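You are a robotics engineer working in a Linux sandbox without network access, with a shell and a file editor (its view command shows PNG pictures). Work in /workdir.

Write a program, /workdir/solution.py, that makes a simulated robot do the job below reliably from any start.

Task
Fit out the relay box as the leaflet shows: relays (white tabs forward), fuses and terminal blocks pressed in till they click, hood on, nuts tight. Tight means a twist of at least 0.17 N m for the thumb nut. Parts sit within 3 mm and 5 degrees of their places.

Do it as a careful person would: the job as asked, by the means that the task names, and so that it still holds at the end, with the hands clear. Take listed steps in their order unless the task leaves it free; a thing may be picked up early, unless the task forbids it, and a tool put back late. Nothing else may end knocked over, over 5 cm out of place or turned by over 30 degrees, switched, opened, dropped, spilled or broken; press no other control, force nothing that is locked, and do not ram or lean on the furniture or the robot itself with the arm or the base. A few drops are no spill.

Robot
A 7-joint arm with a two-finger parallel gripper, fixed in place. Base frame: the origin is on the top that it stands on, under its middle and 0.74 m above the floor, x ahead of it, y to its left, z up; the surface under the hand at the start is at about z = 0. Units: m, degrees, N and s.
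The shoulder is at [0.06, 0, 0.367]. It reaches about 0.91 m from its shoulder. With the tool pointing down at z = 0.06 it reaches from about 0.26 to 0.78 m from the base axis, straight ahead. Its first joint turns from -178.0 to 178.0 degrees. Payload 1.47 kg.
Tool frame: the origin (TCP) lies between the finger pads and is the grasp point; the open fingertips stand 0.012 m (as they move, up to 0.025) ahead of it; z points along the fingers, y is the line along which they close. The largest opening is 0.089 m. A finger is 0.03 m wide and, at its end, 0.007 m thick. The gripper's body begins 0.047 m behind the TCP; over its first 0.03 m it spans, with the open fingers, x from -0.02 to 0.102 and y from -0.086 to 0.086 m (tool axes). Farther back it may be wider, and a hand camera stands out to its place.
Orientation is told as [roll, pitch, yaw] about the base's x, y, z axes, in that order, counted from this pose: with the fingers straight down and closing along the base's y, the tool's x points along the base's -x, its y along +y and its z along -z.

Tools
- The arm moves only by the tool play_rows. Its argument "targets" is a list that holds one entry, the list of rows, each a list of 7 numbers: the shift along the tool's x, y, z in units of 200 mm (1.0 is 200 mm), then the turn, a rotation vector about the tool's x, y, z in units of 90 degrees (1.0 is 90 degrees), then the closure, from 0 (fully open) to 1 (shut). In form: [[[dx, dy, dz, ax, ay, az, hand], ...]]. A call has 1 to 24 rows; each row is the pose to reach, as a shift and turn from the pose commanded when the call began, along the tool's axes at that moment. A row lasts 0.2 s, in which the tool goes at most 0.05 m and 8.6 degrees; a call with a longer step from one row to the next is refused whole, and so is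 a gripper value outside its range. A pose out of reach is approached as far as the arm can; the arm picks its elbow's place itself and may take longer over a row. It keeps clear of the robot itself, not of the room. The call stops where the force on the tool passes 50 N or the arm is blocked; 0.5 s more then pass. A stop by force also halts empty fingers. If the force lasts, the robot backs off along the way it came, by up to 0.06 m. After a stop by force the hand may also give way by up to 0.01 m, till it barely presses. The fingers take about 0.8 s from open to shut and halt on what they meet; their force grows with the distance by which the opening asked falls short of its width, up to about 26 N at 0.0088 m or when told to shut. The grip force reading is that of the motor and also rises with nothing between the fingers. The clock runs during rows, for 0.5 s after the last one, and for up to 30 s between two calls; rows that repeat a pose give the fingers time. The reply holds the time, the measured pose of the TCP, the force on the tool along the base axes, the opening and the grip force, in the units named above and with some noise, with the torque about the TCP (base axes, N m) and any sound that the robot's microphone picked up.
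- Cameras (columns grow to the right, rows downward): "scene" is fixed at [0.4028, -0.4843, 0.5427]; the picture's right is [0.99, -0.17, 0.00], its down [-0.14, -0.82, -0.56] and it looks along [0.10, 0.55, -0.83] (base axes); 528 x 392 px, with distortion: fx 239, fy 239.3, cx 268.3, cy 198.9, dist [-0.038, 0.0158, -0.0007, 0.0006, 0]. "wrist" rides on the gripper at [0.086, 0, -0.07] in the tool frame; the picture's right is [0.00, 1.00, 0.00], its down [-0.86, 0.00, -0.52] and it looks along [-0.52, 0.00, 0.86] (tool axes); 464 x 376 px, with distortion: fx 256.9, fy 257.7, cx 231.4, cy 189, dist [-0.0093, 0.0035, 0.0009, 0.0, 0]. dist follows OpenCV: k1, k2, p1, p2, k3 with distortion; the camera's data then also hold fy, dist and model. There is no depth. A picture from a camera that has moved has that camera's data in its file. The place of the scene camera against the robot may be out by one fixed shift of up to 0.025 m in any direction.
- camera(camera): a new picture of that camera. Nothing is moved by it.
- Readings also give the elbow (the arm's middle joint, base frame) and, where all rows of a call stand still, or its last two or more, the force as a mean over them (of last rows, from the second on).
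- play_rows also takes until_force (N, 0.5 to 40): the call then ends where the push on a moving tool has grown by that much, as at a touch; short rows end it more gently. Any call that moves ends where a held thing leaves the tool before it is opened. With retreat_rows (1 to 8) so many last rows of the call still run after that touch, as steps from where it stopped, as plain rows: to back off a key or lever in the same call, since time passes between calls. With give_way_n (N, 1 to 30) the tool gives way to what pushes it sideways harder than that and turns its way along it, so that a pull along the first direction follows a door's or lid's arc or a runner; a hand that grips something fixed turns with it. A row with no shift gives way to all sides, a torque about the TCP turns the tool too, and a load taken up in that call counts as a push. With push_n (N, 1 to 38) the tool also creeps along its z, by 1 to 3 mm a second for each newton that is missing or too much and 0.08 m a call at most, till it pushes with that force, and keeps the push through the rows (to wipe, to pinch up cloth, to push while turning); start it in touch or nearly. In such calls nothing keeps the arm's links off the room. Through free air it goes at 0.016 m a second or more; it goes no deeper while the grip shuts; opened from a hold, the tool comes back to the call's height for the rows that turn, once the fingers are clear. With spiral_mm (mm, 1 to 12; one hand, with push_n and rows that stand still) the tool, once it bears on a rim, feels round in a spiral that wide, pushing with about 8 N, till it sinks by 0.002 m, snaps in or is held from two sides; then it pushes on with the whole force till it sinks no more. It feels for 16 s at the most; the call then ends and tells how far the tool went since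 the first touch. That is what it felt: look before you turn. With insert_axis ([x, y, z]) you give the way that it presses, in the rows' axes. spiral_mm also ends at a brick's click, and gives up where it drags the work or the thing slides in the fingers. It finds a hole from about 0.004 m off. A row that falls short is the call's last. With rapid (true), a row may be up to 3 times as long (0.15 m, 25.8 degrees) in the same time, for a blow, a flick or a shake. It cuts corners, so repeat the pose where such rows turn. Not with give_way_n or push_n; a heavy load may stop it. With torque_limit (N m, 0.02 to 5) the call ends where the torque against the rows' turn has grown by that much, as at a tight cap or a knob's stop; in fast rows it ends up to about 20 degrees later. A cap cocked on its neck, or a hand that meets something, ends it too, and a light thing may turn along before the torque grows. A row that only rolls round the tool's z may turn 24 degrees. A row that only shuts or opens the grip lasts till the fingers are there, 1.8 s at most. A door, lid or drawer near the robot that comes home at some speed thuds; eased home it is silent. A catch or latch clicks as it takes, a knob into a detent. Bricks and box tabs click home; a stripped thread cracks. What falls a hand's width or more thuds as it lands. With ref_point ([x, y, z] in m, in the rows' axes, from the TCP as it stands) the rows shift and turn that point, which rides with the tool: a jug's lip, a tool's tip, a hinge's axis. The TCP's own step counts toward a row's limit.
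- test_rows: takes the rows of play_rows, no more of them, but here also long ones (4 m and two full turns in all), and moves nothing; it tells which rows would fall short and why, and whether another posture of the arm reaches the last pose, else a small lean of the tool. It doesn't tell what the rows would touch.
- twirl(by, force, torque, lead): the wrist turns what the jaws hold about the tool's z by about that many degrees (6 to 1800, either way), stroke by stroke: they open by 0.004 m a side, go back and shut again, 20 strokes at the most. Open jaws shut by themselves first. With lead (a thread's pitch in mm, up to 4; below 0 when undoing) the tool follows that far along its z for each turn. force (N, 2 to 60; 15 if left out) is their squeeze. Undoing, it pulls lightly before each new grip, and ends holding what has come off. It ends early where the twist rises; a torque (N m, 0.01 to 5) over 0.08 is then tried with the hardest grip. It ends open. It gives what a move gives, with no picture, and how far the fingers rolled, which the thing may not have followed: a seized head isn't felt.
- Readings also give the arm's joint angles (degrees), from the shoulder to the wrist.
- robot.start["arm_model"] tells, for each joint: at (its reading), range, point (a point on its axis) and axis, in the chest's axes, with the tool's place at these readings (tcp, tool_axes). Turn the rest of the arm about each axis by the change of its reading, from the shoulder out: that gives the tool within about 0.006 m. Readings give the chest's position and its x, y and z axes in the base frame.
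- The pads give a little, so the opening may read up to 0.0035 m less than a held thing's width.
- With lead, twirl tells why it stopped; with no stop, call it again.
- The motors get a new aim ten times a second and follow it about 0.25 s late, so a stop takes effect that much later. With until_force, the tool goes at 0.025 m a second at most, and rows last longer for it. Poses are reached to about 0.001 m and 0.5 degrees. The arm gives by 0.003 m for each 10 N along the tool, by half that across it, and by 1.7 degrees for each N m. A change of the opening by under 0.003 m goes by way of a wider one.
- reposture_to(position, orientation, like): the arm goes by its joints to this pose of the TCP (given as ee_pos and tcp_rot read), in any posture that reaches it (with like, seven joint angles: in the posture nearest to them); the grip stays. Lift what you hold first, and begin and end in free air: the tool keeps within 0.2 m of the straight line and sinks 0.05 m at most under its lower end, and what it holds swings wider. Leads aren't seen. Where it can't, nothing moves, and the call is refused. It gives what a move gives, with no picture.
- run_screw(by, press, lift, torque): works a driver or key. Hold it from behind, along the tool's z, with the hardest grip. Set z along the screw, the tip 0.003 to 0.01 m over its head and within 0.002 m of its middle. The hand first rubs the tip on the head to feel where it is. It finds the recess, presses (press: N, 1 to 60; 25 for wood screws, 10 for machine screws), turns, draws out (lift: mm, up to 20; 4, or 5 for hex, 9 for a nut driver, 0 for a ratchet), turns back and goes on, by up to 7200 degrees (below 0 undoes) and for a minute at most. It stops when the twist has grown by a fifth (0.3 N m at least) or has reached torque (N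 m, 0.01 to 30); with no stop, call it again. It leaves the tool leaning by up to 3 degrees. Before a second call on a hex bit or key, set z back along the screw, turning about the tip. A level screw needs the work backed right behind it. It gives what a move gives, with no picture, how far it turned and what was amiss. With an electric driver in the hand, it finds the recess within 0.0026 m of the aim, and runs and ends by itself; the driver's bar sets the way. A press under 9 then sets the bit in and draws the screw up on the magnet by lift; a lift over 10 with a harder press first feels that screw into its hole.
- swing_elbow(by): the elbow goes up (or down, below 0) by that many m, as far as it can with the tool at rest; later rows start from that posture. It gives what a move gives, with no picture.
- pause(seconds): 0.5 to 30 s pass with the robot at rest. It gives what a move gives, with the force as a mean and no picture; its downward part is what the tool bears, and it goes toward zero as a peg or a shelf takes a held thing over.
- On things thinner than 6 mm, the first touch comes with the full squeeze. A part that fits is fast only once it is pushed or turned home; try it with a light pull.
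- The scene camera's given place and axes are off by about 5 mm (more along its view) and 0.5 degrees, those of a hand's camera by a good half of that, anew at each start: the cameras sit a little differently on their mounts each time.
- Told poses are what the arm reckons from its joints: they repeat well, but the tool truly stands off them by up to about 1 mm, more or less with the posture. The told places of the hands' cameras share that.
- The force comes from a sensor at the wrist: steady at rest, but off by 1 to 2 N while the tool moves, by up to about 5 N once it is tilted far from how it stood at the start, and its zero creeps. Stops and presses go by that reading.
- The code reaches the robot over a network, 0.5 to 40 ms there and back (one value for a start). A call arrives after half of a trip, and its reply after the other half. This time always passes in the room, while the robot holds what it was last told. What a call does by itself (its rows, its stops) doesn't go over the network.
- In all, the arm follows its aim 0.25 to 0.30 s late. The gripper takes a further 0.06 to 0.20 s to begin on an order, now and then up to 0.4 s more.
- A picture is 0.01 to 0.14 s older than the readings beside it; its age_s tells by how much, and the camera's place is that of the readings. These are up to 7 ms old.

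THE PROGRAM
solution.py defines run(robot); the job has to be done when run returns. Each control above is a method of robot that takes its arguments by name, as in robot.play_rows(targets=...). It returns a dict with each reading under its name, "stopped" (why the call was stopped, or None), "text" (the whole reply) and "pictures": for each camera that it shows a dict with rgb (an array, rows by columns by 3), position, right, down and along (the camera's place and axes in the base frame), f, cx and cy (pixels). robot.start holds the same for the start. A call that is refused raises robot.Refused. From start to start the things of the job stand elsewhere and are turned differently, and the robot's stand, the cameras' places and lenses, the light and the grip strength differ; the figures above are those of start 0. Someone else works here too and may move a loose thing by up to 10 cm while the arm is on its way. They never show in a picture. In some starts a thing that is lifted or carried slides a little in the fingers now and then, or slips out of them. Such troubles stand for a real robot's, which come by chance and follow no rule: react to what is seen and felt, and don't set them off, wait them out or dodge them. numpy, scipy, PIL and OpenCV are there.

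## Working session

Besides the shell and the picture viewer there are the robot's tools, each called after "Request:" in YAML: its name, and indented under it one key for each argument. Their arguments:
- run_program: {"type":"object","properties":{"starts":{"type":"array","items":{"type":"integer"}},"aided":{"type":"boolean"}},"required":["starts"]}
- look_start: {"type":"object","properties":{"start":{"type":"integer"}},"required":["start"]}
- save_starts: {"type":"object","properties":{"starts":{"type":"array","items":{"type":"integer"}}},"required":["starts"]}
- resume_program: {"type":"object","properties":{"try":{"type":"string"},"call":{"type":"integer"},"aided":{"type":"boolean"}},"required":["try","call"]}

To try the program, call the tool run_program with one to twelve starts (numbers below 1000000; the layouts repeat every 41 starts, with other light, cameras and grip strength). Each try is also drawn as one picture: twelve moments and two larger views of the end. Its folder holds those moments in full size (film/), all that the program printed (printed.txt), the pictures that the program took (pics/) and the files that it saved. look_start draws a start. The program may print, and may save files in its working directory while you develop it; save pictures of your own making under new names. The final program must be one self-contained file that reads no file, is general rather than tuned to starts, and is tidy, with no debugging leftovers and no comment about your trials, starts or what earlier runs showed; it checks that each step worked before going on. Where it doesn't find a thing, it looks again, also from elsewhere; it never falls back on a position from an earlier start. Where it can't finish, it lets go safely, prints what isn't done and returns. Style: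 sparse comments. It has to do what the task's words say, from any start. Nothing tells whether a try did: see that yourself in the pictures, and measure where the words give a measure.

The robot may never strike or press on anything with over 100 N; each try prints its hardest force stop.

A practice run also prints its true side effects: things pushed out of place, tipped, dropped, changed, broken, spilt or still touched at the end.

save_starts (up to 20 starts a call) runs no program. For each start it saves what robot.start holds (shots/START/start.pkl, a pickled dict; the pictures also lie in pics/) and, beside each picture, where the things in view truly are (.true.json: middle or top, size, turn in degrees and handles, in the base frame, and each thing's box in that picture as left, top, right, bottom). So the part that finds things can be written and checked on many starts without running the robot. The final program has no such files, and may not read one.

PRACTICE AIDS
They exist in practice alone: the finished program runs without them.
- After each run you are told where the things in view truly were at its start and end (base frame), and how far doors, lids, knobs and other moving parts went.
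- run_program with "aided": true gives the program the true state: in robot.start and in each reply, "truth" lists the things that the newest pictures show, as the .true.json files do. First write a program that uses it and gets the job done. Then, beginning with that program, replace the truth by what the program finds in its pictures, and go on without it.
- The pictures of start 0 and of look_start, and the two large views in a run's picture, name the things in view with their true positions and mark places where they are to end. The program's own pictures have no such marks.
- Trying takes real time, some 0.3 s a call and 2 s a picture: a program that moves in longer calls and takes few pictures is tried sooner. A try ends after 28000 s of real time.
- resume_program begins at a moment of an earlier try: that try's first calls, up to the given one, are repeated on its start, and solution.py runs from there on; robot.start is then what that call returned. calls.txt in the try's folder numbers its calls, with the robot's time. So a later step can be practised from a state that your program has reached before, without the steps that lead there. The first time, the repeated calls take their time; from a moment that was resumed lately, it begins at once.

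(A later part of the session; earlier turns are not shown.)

```bash
cd /workdir && cat src/30_shapes* src/40_vision*
```

```text
# ---------------------------------------------------------------- the things

def slab(x, y, a, b):
    return np.array([x, y]) + np.array([[-a, -b], [a, -b], [a, b], [-a, b]]) / 2


def ring(x, y, radius, count):
    a = np.arange(count) * 2 * np.pi / count
    return np.c_[x + radius * np.cos(a), y + radius * np.sin(a)]


def outlines(prisms):
    """The edges of upright prisms (outline, bottom, top, which): two ends, two normals, whether only an outline.

    t, b and s choose the top, bottom and side edges; capitals count only where they are an outline.
    """
    for outline, z0, z1, which in prisms:
        low, high = (np.c_[outline, np.full(len(outline), z)] for z in (z0, z1))
        side = unit(np.cross(np.roll(low, -1, 0) - low, UP))
        for i in range(len(low)):
            for key, *edge in (("t", high[i - 1], high[i], side[i - 1], UP), ("b", low[i - 1], low[i], side[i - 1], -UP),
                               ("s", low[i], high[i], side[i - 1], side[i])):
                if key in which.lower():
                    yield *edge, key not in which


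class Shape:
    """Points along edges, and the boxes that make up the solid."""

    def __init__(self, edges, solid, step=2.5):
        self.solid, rows = solid, []
        for a, b, m, n, outline in edges:
            count = max(1, int(norm(b - a) / step))
            rows += [[*(a + u / (count + 1) * (b - a)) * MM, *unit(b - a), *m, *n, outline] for u in range(1, count + 1)]
        self.points, self.tangents, self.left, self.right, outline = np.split(np.array(rows), [3, 6, 9, 12], 1)
        self.outline = outline[:, 0] > 0

    def visible(self, eyes):
        """Indices of eye and point, for each point that an eye sees."""
        d = unit(eyes[:, None] - self.points)
        a, b = (d * self.left).sum(-1), (d * self.right).sum(-1)
        least = np.minimum(a, b)
        k, i = np.nonzero(np.where(self.outline, a * b < 0, (np.maximum(a, b) > 0) & ((least < 0) | (least > 0.12))))
        free = ~self.solid.hide(eyes[k], self.points[i] + d[k, i] * MM)
        return k[free], i[free]


def spans(prisms):
    return Boxes.of(*[(o[:, 0].min(), o[:, 0].max(), o[:, 1].min(), o[:, 1].max(), z0, z1) for o, z0, z1, _ in prisms])


# Outlines of the open fingers, as the wrist camera sees them.
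FINGERTIPS = Shape([(np.array(a) * [1, side, 1], np.array(b) * [1, side, 1], -UP, -UP, False) for side in (-1, 1)
                    for a, b in (((9, 44.35, 10.4), (-9, 44.35, 10.4)), ((-14.2, 44.35, 6), (-14.2, 44.35, -22)),
                                 ((15.4, 51.8, 6), (15.4, 51.8, -8)), ((14.3, 46.8, 11), (14.3, 50.2, 11)))], Boxes.of(), 1)

# The fixture, in the frame of the box: x to the right, y to the back, z up from the table.
BOARD_TOP, BASE_TOP, NEST_TOP, SOCKET_TOP, STUD_TOP = 8, 27, 17, 37, 85
BOARD = (0, -20, 800, 320)
SOCKET_X = (-54, -18, 18, 54)
RELAY_Y, FUSE_Y, HEADER_Y = 43, -3, -53
HEADER_X = {6: -75, 3: -22, 5: 29, 4: 80}
STUDS = ((-87, 17), (87, 17))
NESTS = {"relay": [(165 + 50 * k, 55, 19, 26) for k in range(4)],
         "fuse": [(165 + 50 * k, -20, 12, 30) for k in range(4)],
         **{ways: [(135 + 60 * k, -110, 8 + 5.08 * ways, 16)] for k, ways in enumerate((3, 5, 4, 6))}}
SOCKETS = ([(slab(x, RELAY_Y, 17.8, 29.7), BASE_TOP, SOCKET_TOP, "TSB") for x in SOCKET_X]
           + [(slab(x, FUSE_Y, 13.7, 27.6), BASE_TOP, SOCKET_TOP, "TSB") for x in SOCKET_X]
           + [(slab(x, HEADER_Y, 5.6 + 5.08 * ways, 13.8), BASE_TOP, SOCKET_TOP, "TSB") for ways, x in HEADER_X.items()])
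PRISMS = ([(slab(0, 0, 219.5, 149.5), BOARD_TOP, BASE_TOP, "t")] + SOCKETS
          + [(slab(*nest), BOARD_TOP, NEST_TOP, "t") for row in NESTS.values() for nest in row]
          + [(ring(*stud, r, 12), z0, z1, "S") for stud in STUDS for r, z0, z1 in ((4.5, BASE_TOP, 73), (2.4, 73, STUD_TOP))])
FIXTURE = Shape(outlines(PRISMS), spans(PRISMS), 3)
TABLE = Boxes.of((-2000, 2000, -2000, 2000, -100, 0))
FLOORS = TABLE + Boxes.of((-400, 400, -180, 140, 0, BOARD_TOP)) + FIXTURE.solid[:1]
BRACKETS = Boxes.of(*[(a * 94, a * 118.5, b * 59, b * 83.5, BOARD_TOP, NEST_TOP) for a in (-1, 1) for b in (-1, 1)])
# The tub, the label feeder and its label, the blocks beside it, and the wall.
NEIGHBOURS = Boxes.of((-665, -416, 5, 326, 0, 125), (439, 561, -149, -29, 0, 76), (445, 555, -178, -140, 62, 82),
                      (540, 900, -400, -100, 0, 80), (-2000, 2000, 362, 500, 0, 1500))
EASEL = shift(0, 0.155, 0) @ turn("x", 63)
LEAFLET = Boxes.of((-215, 215, -4, 300, -60, 5), (-215, 215, 30, 200, -170, -60))
LABEL = Boxes.of((-68, 68, -168, -142, 0, BOARD_TOP))


PAINTS = ("body", "metal", "tab")


class Kind:
    """A sort of part, z up, with its origin in the middle of its body. Pieces are prisms and their paints."""

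    def __init__(self, name, size, pieces, solid=None):
        self.name, self.half = name, np.array(size) * MM / 2
        prisms = [piece[:4] for piece in pieces if piece[4] in ("body", "metal", "clear")]
        self.shape = Shape(outlines(piece[:4] for piece in pieces), spans(prisms) if solid is None else solid, 2)
        self.corners = np.array([(*p, z) for outline, *heights, _ in prisms for p in outline for z in heights]) * MM
        self.rests = ConvexHull(self.corners).equations
        spots = [(*spot, paint) for *prism, paint in pieces if paint in PAINTS for spot in faces(*prism[:3])]
        self.skin = Shape([(p - n / 100, p + n / 100, n, n, False) for p, n, _, _ in spots], self.shape.solid)
        self.area = np.array([area for _, _, area, _ in spots])
        self.paint = np.array([PAINTS.index(paint) for *_, paint in spots])


def faces(outline, z0, z1):
    """Spots (point, normal, area) on the faces of a prism."""
    step = np.clip(np.sort([*np.ptp(outline, axis=0), z1 - z0])[1] / 3, 2.2, 4.5)

    def shares(length):
        count = max(1, round(length / step))
        return (np.arange(count) + 0.5) / count
    sides = unit(np.cross(np.c_[outline - np.roll(outline, 1, 0), 0 * outline[:, 0]], UP))
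    for a, b, n in zip(np.roll(outline, 1, 0), outline, sides):
        grid = list(product(shares(norm(b - a)), shares(z1 - z0)))
        for u, v in grid:
            yield np.r_[a + u * (b - a), z0 + v * (z1 - z0)], n, norm(b - a) * (z1 - z0) / len(grid)
    size = np.ptp(outline, axis=0)
    grid = outline.min(0) + size * np.array(list(product(*map(shares, size))))
    for p in grid:
        if (((p - outline) * sides[:, :2]).sum(1) < 0).all():
            yield np.r_[p, z1], UP, size.prod() / len(grid)
            yield np.r_[p, z0], -UP, size.prod() / len(grid)


def block(ways):
    length, screws = 2 + 5.08 * ways, 5.08 * (np.arange(ways) - (ways - 1) / 2)
    return Kind(ways, (length, 13, 17),
                [(slab(0, 0, length, 13), -8.5, 8.5, "tsb", "body"), (slab(0, 0, length - 4, 6), -16.5, -8.5, "Sb", "body")]
                + [(slab(x, 0, 3, 13.1), -3.7, 1.3, "tsb", None) for x in screws]
                + [(ring(x, 0, 2.2, 4), 8.5, 8.6, "t", "tab") for x in screws])


RELAY = Kind("relay", (16, 28, 28), [(slab(0, 0, 16, 28), -14, 14, "tsb", "body"), (slab(0, -8, 7, 6), 14, 14.4, "t", "tab"),
                                     (slab(0, -7, 4, 2), -22, -14, "SB", "metal"), (slab(0, 7, 9, 2), -22, -14, "SB", "metal")])
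FUSE = Kind("fuse", (10, 26, 22), [(slab(0, 0, 10, 26), -11, 9, "sb", "body"), (slab(0, 0, 12, 28), 9, 11, "tSB", "body")]
            + [(slab(0, y, 2, 6.5), -19, -11, "SB", "metal") for y in (-7.2, 7.2)])
BLOCKS = [block(ways) for ways in HEADER_X]
NUT = Kind("nut", (24.4, 24.4, 10), [(ring(0, 0, 12.2, 32), -5, 5, "tbS", "body"), (ring(0, 0, 7, 16), -9, -5, "bS", "body"),
                                     (ring(0, 0, 2.8, 8), -9, 5, "tb", None)],
           Boxes.of(*[(-11.3, 11.3, -4.7, 4.7, -5, 5)] * 4, *[(-5.3, 5.3, -5.3, 5.3, -9, 0)] * 2).at(turn("z", np.arange(6) * 45)))
HOOD = Kind("hood", (48, 12, 24), [(slab(0, 0, 48, 11), -11, 11, "tsb", "body"), (slab(0, 0, 208, 102), -59, -13, "tS", "clear")])
PLUGS = [RELAY, FUSE, *BLOCKS]
KINDS = {"hood": [HOOD], "blue": [RELAY], "orange": [RELAY], "green": BLOCKS, "red": [FUSE], "yellow": [FUSE],
         "purple": [FUSE], "black": [NUT], "white": [FUSE]}


# ---------------------------------------------------------------- pictures

def told_pose(picture):
    T = shift(picture["position"])
    T[:3, :3] = Rotation.from_matrix(np.array([picture[k] for k in ("right", "down", "along")]).T).as_matrix()
    return T


class View:
    """A picture with its camera's pose T; `free` marks the pixels that the hand leaves free."""

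    def __init__(self, picture, tool=None, camera=None, width=WIDEST):
        self.image = picture["rgb"].astype(np.float32)
        self.focal = np.array([picture["f"], picture.get("fy", picture["f"])])
        self.centre = np.array([picture["cx"], picture["cy"]])
        self.dist = np.array(picture.get("dist", np.zeros(5)), float)
        self.tool, self.T = tool, told_pose(picture) if tool is None else tool @ camera
        r, g, b = np.log(cv2.GaussianBlur(self.image, (0, 0), 0.7) + 6).transpose(2, 0, 1)
        self.tints = np.dstack([(r + g + b) / 3, g - r, b - g])
        self.free = np.zeros(self.image.shape[:2], np.uint8)
        self.free[3:-3, 3:-3] = 1
        if tool is not None:
            self.free[-24:] = 0
            self.paint(self.free, fingers(width).at(tool), 0)

    @property
    def eye(self):
        return self.T[:3, 3]

    def project(self, points):
        local = (points - self.eye) @ self.T[:3, :3]
        z = np.maximum(local[..., 2], 1e-3)
        x, y, k = local[..., 0] / z, local[..., 1] / z, self.dist
        r = np.minimum(x * x + y * y, 3)
        g = 1 + r * (k[0] + r * (k[1] + r * k[4]))
        uv = np.stack([x * g + 2 * k[2] * x * y + k[3] * r, y * g + 2 * k[3] * x * y + k[2] * r], -1)
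        return np.where(local[..., 2:] > 1e-3, np.clip(uv * self.focal + self.centre, -3000, 3000), -3000)

    def rays(self, uv):
        K = np.array([[self.focal[0], 0, self.centre[0]], [0, self.focal[1], self.centre[1]], [0, 0, 1]])
        xy = cv2.undistortPoints(np.array(uv, float).reshape(-1, 1, 2), K, self.dist).reshape(-1, 2)
        return unit(np.c_[xy, np.ones(len(xy))] @ self.T[:3, :3].T)

    def paint(self, mask, boxes, value):
        for corners in boxes.corners():
            local = (corners - self.eye) @ self.T[:3, :3]
            front, back = local[local[:, 2] > 0.01], local[local[:, 2] <= 0.01][:, None]
            if len(front):
                cuts = front + (back - front) * ((front[:, 2] - 0.01) / (front[:, 2] - back[..., 2]))[..., None]
                local = np.concatenate([front, cuts.reshape(-1, 3)])
                uv = local[:, :2] / local[:, 2:] * self.focal + self.centre
                cv2.fillConvexPoly(mask, cv2.convexHull((uv * 4).astype(np.int32)), value, shift=2)
        return mask

    def covered(self, boxes):
        return self.paint(np.zeros_like(self.free), boxes, 1) > 0

    def seen(self, shape, poses):
        """The shape's points in view: index of pose and of point, place in space and in the picture."""
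        R, t = poses[:, :3, :3], poses[:, :3, 3]
        k, i = shape.visible(np.einsum("ki,kij->kj", self.eye - t, R))
        X = np.einsum("nij,nj->ni", R[k], shape.points[i]) + t[k]
        uv = self.project(X)
        keep = (sample(self.free, uv, cv2.INTER_NEAREST) > 0) | (shape is FINGERTIPS)
        return k[keep], i[keep], X[keep], uv[keep]

    def edges(self, shape, poses, reach):
        """Seeks the shape's edges within `reach` pixels, for each pose.

        Gives the pose's index, the point, its miss in pixels, the gradient of that and the edge's strength.
        """
        k, i, X, uv = self.seen(shape, poses)
        along = unit(self.project(X + np.einsum("nij,nj->ni", poses[k, :3, :3], shape.tangents[i]) * 1e-4) - uv)
        across = along[:, ::-1] * [-1, 1]
        steps = np.arange(-reach - 1, reach + 1.01, 0.5)
        line = uv[:, None] + steps[:, None] * across[:, None]
        profile = sum(sample(self.image, line + s * along[:, None], cv2.INTER_CUBIC) for s in (-0.7, 0.7)) / 2
        slope, steps = norm(profile[:, 2:] - profile[:, :-2]), steps[1:-1]
        peak = (slope[:, 1:-1] >= slope[:, 2:]) & (slope[:, 1:-1] > slope[:, :-2])
        merit = peak * np.sqrt(slope[:, 1:-1]) * np.exp(-(steps[1:-1] / reach) ** 2)
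        j, n = merit.argmax(1) + 1, np.arange(len(k))
        a, b, c = slope[n, j - 1], slope[n, j], slope[n, j + 1]
        miss = steps[j] + 0.5 * np.clip(0.5 * (a - c) / np.minimum(a - 2 * b + c, -1e-6), -1, 1)
        local = (X - self.eye) @ self.T[:3, :3]
        g = across * self.focal / local[:, 2:]
        g = np.c_[g, -(g * local[:, :2]).sum(1) / local[:, 2]] @ self.T[:3, :3].T
        return k, X, miss, g, peak.any(1) * np.clip((b - 3) / 12, 0, 1)


def sample(image, uv, how=cv2.INTER_LINEAR):
    flat = np.reshape(uv, (-1, 2))
    grid = np.zeros((len(flat) // 1024 + 1, 1024, 2), np.float32)
    grid.reshape(-1, 2)[:len(flat)] = flat
    values = cv2.remap(image, grid, None, how).reshape(-1, *image.shape[2:])
    return values[:len(flat)].reshape(np.shape(uv)[:-1] + image.shape[2:])


def twist(T, X, g):
    """Turns gradients by the points X into gradients by a step of their pose T."""
    return np.concatenate([g, np.cross(X - T[..., :3, 3], g)], -1)


def trust(miss, strength, reach):
    return strength / (1 + (miss / (0.2 * reach)) ** 2)


def fit(views, shape, poses, reaches, slack, anchor=None):
    """Moves each pose onto the edges in the views.

    `slack` (six numbers) says how far a pose may stray: in each step, or from the anchor if there is one.
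    """
    poses = np.reshape(poses, (-1, 4, 4))
    stiff = np.diag(1 / np.square(slack))
    for reach in reaches:
        found = [view.edges(shape, poses, reach) for view in views]
        k, X, miss, g, strength = (np.concatenate(column) for column in zip(*found))
        J, step = twist(poses[k], X, g), np.zeros((len(poses), 6))
        pull = 0 if anchor is None else motion(poses, anchor) @ stiff
        member = (k == np.arange(len(poses))[:, None]).astype(float)
        for scale in (2, 1):
            w = trust(miss - (J * step[k]).sum(1), strength, reach * scale) / (0.4 * reach) ** 2
            H = (member @ (w[:, None, None] * J[:, :, None] * J[:, None]).reshape(-1, 36)).reshape(-1, 6, 6)
            step = np.linalg.solve(H + stiff, (member @ ((w * miss)[:, None] * J) + pull)[..., None])[..., 0]
        poses = moved(poses, step)
    return poses


def support(views, shape, poses):
    """The share of the shape's edges that the views bear out, for each pose."""
    poses = np.reshape(poses, (-1, 4, 4))
    k, _, miss, _, strength = (np.concatenate(c) for c in zip(*[v.edges(shape, poses, 2) for v in views]))
    return np.bincount(k, strength * np.exp(-(miss / 0.8) ** 2), len(poses)) / (np.bincount(k, None, len(poses)) + 5)


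def camera_by_fingers(view):
    """The wrist camera's pose in the tool frame, from where it sees the open fingers."""
    starts = view.tool @ shift(4 * MM * np.array(list(product((-1, 0, 1), repeat=3))))
    tools = fit([view], FINGERTIPS, starts, (7, 6, 4, 3, 2, 1.5), (0.003, 0.003, 0.003, 1e-5, 1e-5, 1e-5))
    return inv(tools[support([view], FINGERTIPS, tools).argmax()]) @ view.T


def calibrate(views, box, camera):
    """Fits the pose of the box and the camera's pose on the hand to views from several sides."""
    count, first = len(views), camera
    slack = [0.02, 0.02, 0.001, 0.002, 0.002, 0.1] + [0.001] * 3 + [0.005] * 3 + [0.0004] * 3 * count
    stiff, jitter = np.diag(1 / np.square(slack)), np.zeros((count, 3))
    for reach in (4, 3, 3, 2, 2, 1.5):
        rows = []
        for n, view in enumerate(views):
            tool = shift(jitter[n]) @ view.tool
            view.T = tool @ camera
            for shape, pose in ((FIXTURE, box), (FINGERTIPS, tool)):
                _, X, miss, g, strength = view.edges(shape, pose[None], reach)
                J = np.zeros((len(X), len(slack)))
                J[:, 6:12] = -(twist(view.T, X, g).reshape(-1, 3) @ view.T[:3, :3]).reshape(-1, 6)
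                if shape is FIXTURE:
                    J[:, :6], J[:, 12 + 3 * n:15 + 3 * n] = twist(box, X, g), -g
                rows.append((J, miss, strength if shape is FIXTURE else strength / 10))
        J, miss, strength = (np.concatenate(column) for column in zip(*rows))
        pull = stiff @ np.r_[motion(box, level(box, 0)), offset(camera, first), -jitter.ravel()]
        step = np.zeros(len(slack))
        for scale in (3, 2, 1):
            w = trust(miss - J @ step, strength, reach * scale) / (0.5 * reach) ** 2
            step = np.linalg.solve((J.T * w) @ J + stiff, (J.T * w) @ miss + pull)
        box, camera, jitter = moved(box, step[:6]), camera @ nudge(step[6:12]), jitter + step[12:].reshape(-1, 3)
    for n, view in enumerate(views):
        view.T = shift(jitter[n]) @ view.tool @ camera
    return box, camera


def plan_view(views, maps, frame, half, step, height):
    """The views' maps (0 where they tell nothing), averaged over a level square about a frame."""
    line = np.arange(-half, half + step / 2, step)
    points = apply(frame, np.stack([*np.meshgrid(line, line), np.full((len(line),) * 2, height)], -1))
    layers = np.array([sample(values * view.free, view.project(points)) for view, values in zip(views, maps)])
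    return (layers.sum(0) / ((layers != 0).sum(0) + 0.5)).astype(np.float32), points


def match(views, maps, frame, half, step, height, pattern, yaws):
    """The level pose near a frame at which a pattern (a function of x and y in mm) fits the maps best."""
    plan, _ = plan_view(views, maps, frame, half, step, height)
    middle, best = len(plan) // 2, (-np.inf, None)
    reach = int(pattern.reach * MM / step)
    x, y = np.meshgrid(*[np.arange(-reach, reach + 1) * step / MM] * 2)
    for yaw in yaws:
        c, s = np.cos(np.radians(yaw)), np.sin(np.radians(yaw))
        kernel = pattern(c * x + s * y, c * y - s * x).astype(np.float32)
        score = cv2.filter2D(plan, -1, kernel, borderType=cv2.BORDER_CONSTANT) / np.abs(kernel).sum()
        row, column = np.unravel_index(score.argmax(), score.shape)
        if score.max() > best[0]:
            best = score.max(), frame @ shift((column - middle) * step, (row - middle) * step, 0) @ turn("z", yaw)
    return best


class Pattern:
    """A sum of rectangles (x, y, width, depth, value)."""

    def __init__(self, *rectangles):
        self.rectangles = rectangles
        self.reach = max(np.hypot(abs(x) + a / 2, abs(y) + b / 2) for x, y, a, b, _ in rectangles)

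    def __call__(self, u, v):
        return sum(value * ((np.abs(u - x) < a / 2) & (np.abs(v - y) < b / 2)) for x, y, a, b, value in self.rectangles)


def teal(view):
    light, green, blue = view.tints.transpose(2, 0, 1)
    return (green > 0.12) & (green < 0.55) & (blue > -0.04) & (blue < 0.22) & (light > 3.6)


def find_board(views):
    """The frame of the box, from the teal board that it stands on; the front of the board faces the robot."""
    maps = []
    for view in views:
        light, green, blue = view.tints.transpose(2, 0, 1)
        table = (green < 0) & (blue < -0.1) & (light > 4.3)
        maps.append(teal(view) - table.astype(np.float32))
    outline = Pattern((0, 0, *BOARD[2:], 1.5), (0, 0, BOARD[2] + 80, BOARD[3] + 80, -0.5))
    score, board = match(views, maps, np.eye(4), 1.1, 0.008, BOARD_TOP * MM, outline, np.arange(0, 180, 1.5))
    if inv(board)[1, 3] > 0:
        board = board @ turn("z", 180)
    return score, board @ shift(-BOARD[0] * MM, -BOARD[1] * MM, 0)


def find_box(view, near):
    """The frame of the box, from its dark sockets and green headers."""
    light = np.log(view.image[..., 2] + 6)
    dark = np.clip(cv2.GaussianBlur(light, (0, 0), 12) - light, -0.4, 0.4)
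    sockets = Pattern(*[(*o.mean(0), *np.ptp(o, axis=0), 4) for o, *_ in SOCKETS], (0, 0, 200, 140, -1))
    box = match([view], [dark], near, 0.25, 0.002, 0.033, sockets, np.r_[-12:12.1:1, 168:192.1:1])[1]
    box = fit([view], FIXTURE, box, (4, 3, 3, 2, 2), (0.01, 0.01, 0.003, 1e-4, 1e-4, 0.05))[0]
    return support([view], FIXTURE, box)[0], box


def find_leaflet(views, box):
    """The room that the leaflet takes up, from where its paper ends against the table."""
    shifts = np.arange(-70, 71, 2.0)
    x, y, out = np.meshgrid(shifts, np.arange(10, 120, 8.0), [-7, -4, 4, 7], indexing="ij")
    score = np.zeros(len(shifts))
    for view, side in product(views, (-1, 1)):
        uv = view.project(apply(box @ EASEL, np.stack([x + side * (210 + out), y, 0 * x], -1) * MM))
        paper = sample(view.tints, uv) @ [0.3, -1, 1]
        step = np.clip(paper[..., :2].min(-1) - paper[..., 2:].max(-1), 0, 0.1)
        score += (step * sample(view.free, uv, cv2.INTER_NEAREST).all(-1)).sum(1)
    if score.max() < 1.5:
        return LEAFLET.grown([0.05, 0, 0]).at(box @ EASEL)
    return LEAFLET.at(box @ shift(shifts[score.argmax()] * MM, 0, 0) @ EASEL)


HUES = {"red": (183, 22, 0.15), "orange": (230, 24, 0.2), "yellow": (270, 16, 0.2), "green": (325, 28, 0.12),
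        "blue": (50, 22, 0.14), "purple": (127, 30, 0.08)}


def ramp(x, a, b):
    return np.clip((x - a) / (b - a), 0, 1)


def evidence(view, colour, grey):
    """For each pixel, from -1 to 1: whether it shows a body of this colour, bare metal, or a white tab."""
    light, a, b = (view.tints - np.float32(grey)).transpose(2, 0, 1)
    chroma = np.hypot(a, b)
    plain = ramp(np.hypot(a, b + 0.015), 0.12, 0.06)
    if colour in HUES:
        hue, spread, least = HUES[colour]
        off = np.abs((np.degrees(np.arctan2(b, a)) - hue + 180) % 360 - 180)
        body = ramp(off, spread + 5, spread - 5) * ramp(chroma, least, least + 0.12)
        body = cv2.morphologyEx(body, cv2.MORPH_CLOSE, np.ones((5, 5)))
        body = np.maximum(body, 0.4 * ramp(chroma, 0.3, 0.15) * ramp(light, 0.5, 0.6))
    elif colour == "white":
        body = plain * ramp(light, -0.35, -0.05)
    else:
        body = ramp(chroma, 0.11, 0.06) * ramp(light, 0.15, -0.1)
    metal = plain * ramp(light, -0.9, -0.5)
    tab = ramp(chroma, 0.4, 0.12) * ramp(light, -0.5, -0.1)
    return (2 * np.dstack([body, metal, tab]) - 1).astype(np.float32)


def cover(views, maps, kind, poses):
    """How much of a part's surface (mm2) the colours bear out at each pose, and how much of it is in view."""
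    gained, total = np.zeros((2, len(poses)))
    for view, values in zip(views, maps):
        k, i, X, uv = view.seen(kind.skin, poses)
        facing = (np.einsum("nij,nj->ni", poses[k, :3, :3], kind.skin.left[i]) * unit(view.eye - X)).sum(1)
        area = kind.area[i] * facing * np.array([1, 1.5, 3])[kind.paint[i]]
        gained += np.bincount(k, area * sample(values, uv)[np.arange(len(k)), kind.paint[i]], len(poses))
        total += np.bincount(k, area, len(poses))
    return gained, total


def posed(rotations):
    return nudge(np.c_[np.zeros((len(rotations), 3)), rotations.as_rotvec()])


CUBE = posed(Rotation.create_group("O"))
SQUARE = (turn("z", np.arange(0, 90, 15))[:, None] @ CUBE).reshape(-1, 4, 4)
ASKEW = posed(Rotation.random(400, 0))
LOOSE = (0.004, 0.004, 0.004, 0.15, 0.15, 0.15)
RESTING = (0.01, 0.01, 0.0007, 0.004, 0.004, 0.3)


def grounded(kind, poses, floors):
    """The poses, lowered or raised till the part touches a floor."""
    corners = kind.corners @ poses[:, :3, :3].swapaxes(1, 2) + poses[:, None, :3, 3]
    over = (np.abs(floors.local(corners)) < floors.half - 2 * MM)[..., :2].all(-1)
    depth = np.where(over, floors.T[:, 2, 3] + floors.half[:, 2], 0).max(-1) - corners[..., 2]
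    return shift(depth.max(1)[:, None] * UP) @ poses


def settled(kind, poses, floors):
    """The poses tipped onto the nearest side that the part can rest on, and set down."""
    normals = np.einsum("kij,fj->kfi", poses[:, :3, :3], kind.rests[:, :3])
    down = normals[np.arange(len(poses)), normals[..., 2].argmin(1)]
    tip = unit(np.cross(down, -UP)) * np.arccos(np.minimum(-down[:, 2:], 1))
    return grounded(kind, moved(poses, np.c_[0 * tip, tip]), floors)


def search(views, maps, kind, centre, floors, others):
    """The pose near a point at which a part explains the views best, with its merit and its quality (up to 1)."""
    random = np.random.default_rng(0)

    def shaken(poses, count, way, angle):
        steps = random.normal(size=(len(poses) * count, 6)) * np.repeat([way * MM, np.radians(angle)], 3)
        steps[::count] = 0
        return moved(np.repeat(poses, count, 0), steps)

    def climb(poses, place):
        scores = cover(views, maps, kind, poses)[0]
        for keep, count, way, angle in ((100, 4, 4, 5), (60, 6, 3, 7), (36, 8, 2, 6), (20, 10, 1.2, 4)):
            poses = place(shaken(poses[np.argsort(-scores)[:keep]], count, way, angle))
            scores = cover(views, maps, kind, poses)[0].reshape(-1, count)
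            poses, scores = poses[np.arange(len(scores)) * count + scores.argmax(1)], scores.max(1)
        return poses

    def rest(poses):
        return settled(kind, poses, floors)

    def judge(loose, resting, reaches):
        poses = np.concatenate([fit(views, kind.shape, loose, reaches, LOOSE),
                                fit(views, kind.shape, resting, reaches, RESTING, resting)])
        gained, total = cover(views, maps, kind, poses)
        edges = support(views, kind.shape, poses)
        doubt = (ramp(kind.shape.solid.gap(poses, floors + others), 1.5 * MM, 8 * MM)
                 + ramp(kind.shape.solid.gap(poses, floors), -1.5 * MM, -8 * MM))
        merit = gained / len(views) / 400 + 2 * edges - doubt + 0.15 * (np.arange(len(poses)) >= len(loose))
        order, share = np.argsort(-merit), gained / (total + 50)
        return poses[order], merit[order], np.minimum((share + edges - doubt) / 2, share + 0.24)[order]

    resting = climb(rest(shift(centre) @ (turn("z", np.arange(0, 180, 4)) if kind is HOOD else SQUARE)), rest)
    loose = resting[:1] if kind is HOOD else climb(shift(centre) @ ASKEW, lambda poses: poses)
    poses, merit, quality = judge(loose, resting, (4, 3, 2))
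    if kind is not HOOD:
        flipped = np.concatenate([poses[0] @ CUBE, poses[1:5]])
        poses, merit, quality = judge(flipped, rest(flipped), (4, 3, 2))
    poses = np.concatenate([shaken(poses[:1], 8, 0.8, 4), shaken(poses[1:4], 2, 0.8, 4)])
    poses, merit, quality = judge(poses, rest(poses), (3, 2, 1.5, 1.5))
    return poses[0], merit[0], quality[0]
```

```bash
cd /workdir && cat src/50_bench* src/60_plan*
```

```text
# ---------------------------------------------------------------- the bench

STOCK = {"hood": 1, "blue": 2, "orange": 2, "green": 4, "red": 1, "yellow": 1, "purple": 1, "black": 2, "white": 1}
SURVEY = ((-260, 60), (-240, -150), (0, -190), (270, -170), (290, 60))
OUTSKIRTS = ((-380, -100), (-150, -300), (100, -330), (400, -250), (430, 80), (250, 190), (-300, 170), (0, 110))
BEYOND = Boxes.of((-3000, 3000, -3000, -435, -1, 0), (-3000, 3000, 335, 500, -1, 60))
PALE = FIXTURE.solid + LABEL + BRACKETS
LOOKALIKES = {"white": PALE, "black": PALE, "hood": FIXTURE.solid[1:], "green": FIXTURE.solid[9:13],
              "yellow": FIXTURE.solid[-4:], "orange": FIXTURE.solid[-4:]}


class Part:
    """`pose` is None while the part is held or lost; `last` is where it was last known to be."""

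    def __init__(self, colour):
        self.colour, self.kind = colour, KINDS[colour][0]
        self.pose = self.last = self.seat = self.missed = None
        self.doubt, self.turns, self.shunned = 0, 0, []

    def __str__(self):
        name = self.kind.name
        return "hood" if self.kind is HOOD else f"{name}-way block" if self.kind in BLOCKS else f"{self.colour} {name}"

    def put(self, pose, doubt=0.0):
        self.pose, self.last, self.doubt = pose, pose[:3, 3], doubt

    def solid(self):
        return self.kind.shape.solid.at(self.pose).grown(self.doubt)


class Bench:
    """What is known of the things, and ways to look at them."""

    def __init__(self, robot):
        self.robot, self.arm = robot, Arm(robot)
        self.camera = inv(self.arm.pose) @ told_pose(robot.start["pictures"]["wrist"])
        self.parts = [Part(colour) for colour, count in STOCK.items() for _ in range(count)]
        self.box = self.grey = self.clutter = None
        self.room = TABLE

    def at(self, *mm):
        return apply(self.box, np.array(mm) * MM)

    def obstacles(self, *without):
        placed = [part.solid() for part in self.parts if part.pose is not None and part not in without]
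        return sum(placed, self.room + STAND + COLUMN)

    def snap(self):
        reply = self.robot.camera(camera="wrist")
        return View(reply["pictures"]["wrist"], self.arm.pose, self.camera, self.arm.width)

    def look(self, target, distance, elevation=70, unlike=(), without=()):
        """Takes a picture of a point, from another side than the views `unlike` if it can."""
        arm, obstacles, camera = self.arm, self.obstacles(), self.camera
        azimuth, down, far = np.array(list(product(range(0, 360, 20), (20, 32, 45, 59, 75, 90), (1, 1.3, 1.7, 2.2)))).T
        tools = turn("z", azimuth) @ turn("y", down - 59) @ DOWN
        axes = tools[:, :3, :3] @ camera[:3, 2]
        eyes = target - axes * distance * far[:, None]
        tools[:, :3, 3] = eyes - tools[:, :3, :3] @ camera[:3, 3]
        cost = 9 * (far - 1) + ((down - elevation) / 14) ** 2
        for view in unlike:
            cost += 6 * np.exp(-(1 - axes @ unit(target - view.eye)) / 0.2)
        for aside in ((0, 0, 0), (0.012, 0, 0), (-0.012, 0, 0), (0, 0.012, 0), (0, -0.012, 0)):
            cost += 6 * self.obstacles(*without).hide(eyes, target + aside - axes * 0.02)
        postures, effort = arm.chain.solve(tools, arm.joints)
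        cost += effort
        for i in np.argsort(cost)[:120]:
            if (cost[i] < np.inf and hand(WIDEST, 0).gap(tools[i], obstacles + LOW, 0.03)[0] > 0.016
                    and arm.chain.gap(postures[i], obstacles) > 0.012):
                try:
                    arm.travel(tools[i], postures[i], obstacles)
                    arm.grip(WIDEST)
                    return self.snap()
                except Trouble:
                    if arm.stopped:
                        raise
        raise Trouble("no place to look from")

    def assume_full(self, height):
        """Keeps out of the room in which the parts, not yet found, may lie."""
        self.room = (TABLE + NEIGHBOURS + LEAFLET.grown([0.05, 0, 0]).at(EASEL)
                     + Boxes.of((-420, 460, -280, 200, 0, height))).at(self.box)

    def find_fixture(self):
        """Finds the box, calibrates the wrist camera on it and takes stock of the parts."""
        arm, pictures = self.arm, self.robot.start["pictures"]
        views = [View(pictures["scene"]), View(pictures["wrist"], arm.pose, self.camera, arm.width)]
        arm.grip(WIDEST)
        for bearing in (0, 60, 120, -60, -120, 170):
            score, self.box = find_board(views)
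            if score > 0.3:
                self.assume_full(90)
                view = self.look(self.at(0, 0, 90), 0.24, 80)
                self.camera = camera_by_fingers(view)
                view.T = view.tool @ self.camera
                score, box = find_box(view, self.box)
                if score > 0.4:
                    break
                views.append(view)
            aloft = turn("z", bearing) @ shift(0.35, 0, 0.42) @ DOWN
            arm.travel(aloft, arm.chain.solve(aloft, arm.joints)[0][0], self.obstacles())
            views.append(self.snap())
        else:
            raise Trouble("the relay box was not found")
        self.box, views = box, [view]
        self.assume_full(88)
        for elevation in (55, 75, 55):
            views.append(self.look(self.at(60, 0, 65), 0.23, elevation, views))
        self.box, self.camera = calibrate(views, self.box, self.camera)
        views += self.survey(80)
        self.box, self.camera = calibrate(views, self.box, self.camera)
        self.take_stock(views)

    def take_stock(self, views):
        board = FLOORS[1:2].at(self.box)
        self.grey = np.median(np.concatenate([v.tints[teal(v) & v.covered(board)] for v in views]), 0) - [0, 0.22, 0.06]
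        beside = NEIGHBOURS.at(self.box) + find_leaflet(views, self.box)
        self.room = (FLOORS + BRACKETS + FIXTURE.solid[1:]).at(self.box) + beside
        self.clutter = beside + BEYOND.at(self.box) + STAND + COLUMN
        self.spot(views)

    def survey(self, elevation, spots=SURVEY):
        spots = sorted(spots, key=lambda p: heading(self.at(*p, 0) - self.arm.chain.points[0]))
        if norm(self.at(*spots[0], 0) - self.arm.pose[:3, 3]) > norm(self.at(*spots[-1], 0) - self.arm.pose[:3, 3]):
            spots.reverse()
        return [self.look(self.at(*p, 20), 0.33, elevation) for p in spots]

    def floors(self, part):
        hood = self.parts[0]
        return FLOORS.at(self.box) + (Boxes.of() if hood is part or hood.pose is None else hood.solid()[1:])

    def aloft(self, part, points):
        """Whether points lie over the box or the hood."""
        floors = self.floors(part)[2:]
        return (np.abs(floors.local(points)) < floors.half)[..., :2].all(-1).any(-1)

    def maps(self, views, part, aloft=False):
        """The evidence for a part, blank wherever something else is known to be."""
        lookalikes = LOOKALIKES.get(part.colour, Boxes.of())
        known = self.clutter + (Boxes.of() if aloft and lookalikes is PALE else lookalikes).at(self.box).grown(1.5 * MM)
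        for other in self.parts:
            if other is not part and other.pose is not None and not (aloft and part.kind is NUT and other.kind in PLUGS):
                solid = other.solid().grown(1.5 * MM)
                known += solid[:1] if other.kind is HOOD and (aloft or part.colour in HUES) else solid
        return [evidence(view, part.colour, self.grey) * ~view.covered(known)[..., None] for view in views]

    def locate(self, part, views, centre):
        """Seeks a part about a point; gives the quality, kind and pose."""
        maps, floors, others = self.maps(views, part, self.aloft(part, centre)), self.floors(part), self.obstacles(part)
        taken = [other.kind for other in self.parts if other.seat is not None and other.colour == "green"]
        found = []
        for _ in range(3):
            found += [(*search(views, maps, kind, centre, floors, others), kind) for kind in KINDS[part.colour] if kind not in taken]
            pose, _, quality, kind = max(found, key=lambda one: one[1])
            if quality < 0.15 or norm(pose[:3, 3] - centre) < (0.012 if quality > 0.6 else 0.006):
                break
            centre = pose[:3, 3]
        return quality, kind, pose

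    def candidates(self, views, part, aloft):
        """Points where the views show a patch of the part's colour, each with the nearest of those views."""
        maps = [values[..., 0] for values in self.maps(views, part, aloft)]
        heights = (75,) if part.kind is HOOD else (36, 50, 64, 82) if aloft else (8, 18, 32)
        plans = [plan_view(views, maps, self.box @ shift(0.05, -0.08, 0), 0.48, 0.003, height * MM) for height in heights]
        score = np.array([cv2.GaussianBlur(plan, (0, 0), 1.3) - np.maximum(cv2.blur(plan, (27, 27)) + 0.4, 0)
                          for plan, _ in plans]).ravel()
        points = np.array([points for _, points in plans]).reshape(-1, 3)
        score *= self.aloft(part, points) == aloft
        for _ in range(5):
            if score.max() < 0.15:
                break
            centre = points[score.argmax()]
            score[norm((points - centre)[:, :2]) < 0.025] = 0
            near = [view for view, values in zip(views, maps) if sample(cv2.blur(values * view.free, (5, 5)), view.project(centre)) > 0]
            if near:
                yield centre, sorted(near, key=lambda view: norm(view.eye - centre))[:3]

    def spot(self, views, parts=None):
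        """Seeks the lost parts in the views; one that has been dropped may also lie on the box or the hood."""
        for part in parts or self.parts:
            best = 0.25 if part.last is None else 0.36, None, None
            for aloft in (False, True)[:1 + (part.last is not None)]:
                if part.pose is None and best[0] < 0.45:
                    for centre, near in self.candidates(views, part, aloft):
                        best = max(best, self.locate(part, near, centre), key=lambda found: found[0])
                        if best[0] > 0.45:
                            break
            if best[1] is not None:
                part.kind = best[1]
                part.put(best[2], 3 * MM)

    def recover(self, part):
        """Seeks a lost part: about where it was, then all over the table and from other sides."""
        views = []
        for elevation in (80, 60) if part.last is not None else ():
            views.append(self.look(part.last * [1, 1, 0], 0.28, elevation, views))
        for elevation, spots in ((0, ()), (80, SURVEY), (55, SURVEY), (70, OUTSKIRTS)):
            views += self.survey(elevation, spots) if spots else []
            if views:
                self.spot(views[-9:])
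            if part.pose is not None:
                return
        raise Trouble("it was not found")

    def shown(self, part, views, pose):
        """How well the colours bear out a pose, from -1 to 1; None where too little of the part is in sight."""
        maps = self.maps(views, part, self.aloft(part, pose[:3, 3]))
        gained, total = cover(views, maps, part.kind, pose[None])
        known = cover(views, [np.abs(values) for values in maps], part.kind, pose[None])[0]
        return gained[0] / known[0] if known[0] > 80 * len(views) else None

    def inspect(self, part):
        """Looks closely at a loose part, and makes sure of those that lie around it."""
        for attempt in range(4):
            if part.pose is None:
                self.recover(part)
            centre, views = part.last, []
            for elevation in (70, 48, 60):
                views.append(self.look(centre, 0.25 if part.kind is HOOD else 0.17, elevation, views, [part]))
                if len(views) > 1:
                    quality, kind, pose = self.locate(part, views, centre)
                    if not 0.2 < quality < 0.52:
                        break
            if quality > (0.45, 0.4, 0.33, 0.33)[attempt] and (norm(pose[:3, 3] - centre) < 0.02 or attempt == 3):
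                part.kind = kind
                part.put(pose, 0.5 * MM)
                break
            part.pose = None
            self.spot(views, [part])
        else:
            raise Trouble("it could not be made out")
        for other in self.parts:
            if other is part or other.pose is None or other.seat is not None:
                continue
            way = other.solid().distance(part.last).min()
            shown = self.shown(other, views, other.pose) if way < 0.2 else None
            if shown is not None and (shown < 0.1 or other.doubt > MM and way < 0.045):
                quality, kind, pose = self.locate(other, views, other.last)
                if quality > 0.45:
                    other.kind = kind
                    other.put(pose, MM)
                elif shown < -0.3 and quality < 0.25:
                    other.pose = None
                    self.spot(views, [other])
# ---------------------------------------------------------------- planning grasps

STEEPEST = 63
Move = namedtuple("Move", "cost grasp width opening rough goal first second")


def twins(kind, pose):
    """The poses in which a part looks the same."""
    return pose @ turn("z", np.arange(0, 360, {RELAY: 360, NUT: 30}.get(kind, 180)))


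class Grasps:
    """Tool poses in a part's frame, with the fingertips level with its middle; `way` numbers their directions.

    The fingers close along the y axis of `frame` on a body with the half sizes `half`, or on its `outline` (x, z).
    """

    def __init__(self, frame, half, angles, sides, yaws=(0, 180), cost=0, outline=None):
        self.width, self.cost, self.area = 2 * half[1], cost, max(4 * half[0] * half[2], 200e-6)
        face = half * np.array(list(product(np.linspace(-0.95, 0.95, 14), [0], np.linspace(-0.95, 0.95, 14))))
        if outline is not None:
            planes = ConvexHull(outline).equations
            inside = (face[:, ::2] @ planes[:, :2].T + planes[:, 2] < 0).all(1)
            face, self.area = face[inside], self.area * inside.mean()
        rows = []
        for way, (angle, yaw) in enumerate(product(angles, yaws)):
            tool = turn("y", angle) @ DOWN
            x, _, z = (face @ tool[:3, :3]).T
            for side in np.array(sides) * MM:
                under = np.abs(x - side) < 0.0145
                if under.mean() > 0.3:
                    rows.append((way, frame @ turn("z", yaw) @ tool @ shift(side, 0, -fingertip(self.width)), side,
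                                 np.where(under, z, np.inf), min(z[under].min() + 0.017, z.max() - 0.0005)))
        self.way, self.poses, self.side, self.spots, self.deepest = (np.array(column) for column in zip(*rows))

    def at(self, index, depth):
        return self.poses[index] @ shift(depth[:, None] * UP)

    def hold(self, index, depth):
        """The side (mm) of a square as large as the patch that a pad covers."""
        return np.sqrt((self.spots[index] < depth[:, None]).mean(1) * self.area) / MM

    def narrow(self, index, depth, pose, shape, obstacles):
        """Of these grasps, those that can take a part at a pose, and how deep they can go."""
        keep = (pose @ self.poses[index])[:, 2, 2] < -np.cos(np.radians(STEEPEST))
        index, high = index[keep], depth[keep]
        low = np.minimum(np.quantile(self.spots[index], min(45e-6 / self.area, 1), axis=1, method="lower"), high)
        obstacles = obstacles[obstacles.distance(pose[:3, 3]) < 0.26]
        keep = shape.gap(pose @ self.at(index, low), obstacles, MM) > 0.4 * MM
        index, low, high = index[keep], low[keep], high[keep]
        for share in (1, 0.5, 0.5, 0.5, 0.5):
            middle, todo = low + share * (high - low), high - low > 0.4 * MM
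            free = np.ones(len(index), bool)
            free[todo] = shape.gap(pose @ self.at(index[todo], middle[todo]), obstacles, MM) > 0.4 * MM
            low, high = np.where(free & todo, middle, low), np.where(free, high, middle)
        keep = self.hold(index, low) > 6.3
        return index[keep], low[keep]

    def best(self, index, depth):
        """The firmest grasp for each direction, and its cost."""
        cost = self.cost + 70 / self.hold(index, depth) + np.abs(self.side[index]) * 40
        order = np.argsort(cost)
        order = order[np.unique(self.way[index[order]], return_index=True)[1]]
        return index[order], depth[order], cost[order]


def square_grasps(kind, from_top):
    """Grasps with the pads flat on two sides of a part."""
    angles, sides = ([0], range(-6, 7, 3)) if from_top else (range(-180, 180, 5), range(-21, 22, 3))
    if kind is NUT:
        return [Grasps(np.eye(4), kind.half * [0.15, 1, 1], angles[::2], range(-12, 13, 3), range(0, 360, 30))]
    rim = np.array([0, MM * (kind is FUSE), 0])
    across = [Grasps(turn("z", 90), kind.half[[1, 0, 2]] + rim, angles, sides)]
    return [Grasps(np.eye(4), kind.half + rim, angles, sides)] + ([] if kind is HOOD else across)


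def rough_grasps(kind, pose):
    """Grasps from above across a part as it lies; it may turn as the fingers close."""
    found, flat = [], np.abs(pose[2, :3]).argmin()
    for yaw in np.arange(0, 180, 7.5):
        frame = inv(pose) @ shift(pose[:3, 3]) @ turn("z", heading(pose[:3, flat]) + yaw)
        corners = apply(inv(frame), kind.corners)
        low, high = corners.min(0), corners.max(0)
        body = apply(inv(frame), CORNERS * kind.half) - (low + high) / 2
        found.append(Grasps(frame @ shift((low + high) / 2), (high - low) / 2 * [0.6, 1, 1], range(-48, 49, 6), range(-9, 10, 3),
                            cost=1 + 6 * abs(np.sin(np.radians(2 * yaw))), outline=body[:, ::2]))
    return found


def way_out(tool, shape, obstacles):
    """Poses by which a hand and its load come up from a grasp: directly or, from under something, sideways first."""
    ways = [[lifted(tool)]]
    for far, height, bearing in product(np.arange(0.02, 0.11, 0.02), (0.005, 0.01), range(0, 360, 15)):
        aside = shift(apply(turn("z", bearing), [far, 0, height])) @ tool
        ways.append([raised(tool, height), aside, lifted(aside)])
    merits = []
    for way in ways:
        gaps = shape.gap(np.concatenate([between(a, b, 6) for a, b in zip([tool] + way, way)]), obstacles)
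        if not merits and gaps.min() > min(shape.gap(tool, obstacles)[0] - MM, 2 * MM):
            return way
        merits.append(2 * min(gaps.min(), 3 * MM) + gaps[-1] / 2 + gaps.mean() / 4 - 0.02 * apart(tool, way[-1])[0])
    return ways[np.argmax(merits)]


def moves(chain, tables, pose, goals, obstacles, shunned):
    """Ways to take a part from a pose to any of the goals with one of the grasps in the tables, the best first.

    Tool poses like the shunned ones come last.
    """
    def effort(tools):
        postures, cost = chain.solve(tools)
        cost += (lean(tools @ DOWN) / 55) ** 4 + (postures[:, 6] / 150) ** 2
        for tool in shunned:
            way, angle = apart(tools, tool)
            cost += 12 * ((way < 0.03) & (angle < 25))
        return postures, np.where(chain.gap(postures, obstacles) > 0.006, cost, np.inf)

    def approach(tool, posture, shape, ends):
        """The posture at the first of the ends, if the ways to all of them are clear."""
        path = np.concatenate([between(tool, end, 5) for end in ends])
        postures, cost = chain.solve(np.array(ends), posture, 10)
        if cost.max() < 30 and shape.gap(path, obstacles, MM).min() > 0 and chain.gap(postures, obstacles).min() > 0.006:
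            return postures[0]

    found = []
    for grasps in tables:
        for spare in (8 * MM, 4.5 * MM):
            shape = hand(grasps.width + spare, grasps.width)
            index, depth = grasps.narrow(np.arange(len(grasps.way)), grasps.deepest, pose, shape, obstacles)
            picks, deep, grip = grasps.best(index, depth)
            first, cost = np.zeros((grasps.way.max() + 1, 7)), np.full(grasps.way.max() + 1, np.inf)
            first[grasps.way[picks]], cost[grasps.way[picks]] = effort(pose @ grasps.at(picks, deep))
            keep, before = cost[grasps.way[index]] < 25, len(found)
            for goal in goals if keep.any() else ():
                both, deep, grip = grasps.best(*grasps.narrow(index[keep], depth[keep], goal, shape, obstacles))
                tools = grasps.at(both, deep)
                second, total = effort(goal @ tools)
                total += (grip + cost[grasps.way[both]] + 3 * (spare < 8 * MM) + 3 * apart(pose, goal)[0]
                          + np.abs(second - first[grasps.way[both]])[:, 4] / 70)
                found += [Move(total[i], tools[i], grasps.width, grasps.width + spare, grasps.cost > 0, goal,
                               first[grasps.way[both[i]]], second[i]) for i in np.nonzero(total < 45)[0]]
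            if min((move.cost for move in found[before:]), default=np.inf) < 12:
                break
    for move in sorted(found, key=lambda move: move.cost):
        shape, a, b = hand(move.opening, move.width), pose @ move.grasp, move.goal @ move.grasp
        first = approach(a, move.first, shape, [backed(a), lifted(a)])
        second = None if first is None else approach(b, move.second, shape, [raised(b), backed(b)])
        if second is not None:
            yield move._replace(first=first, second=second)
```

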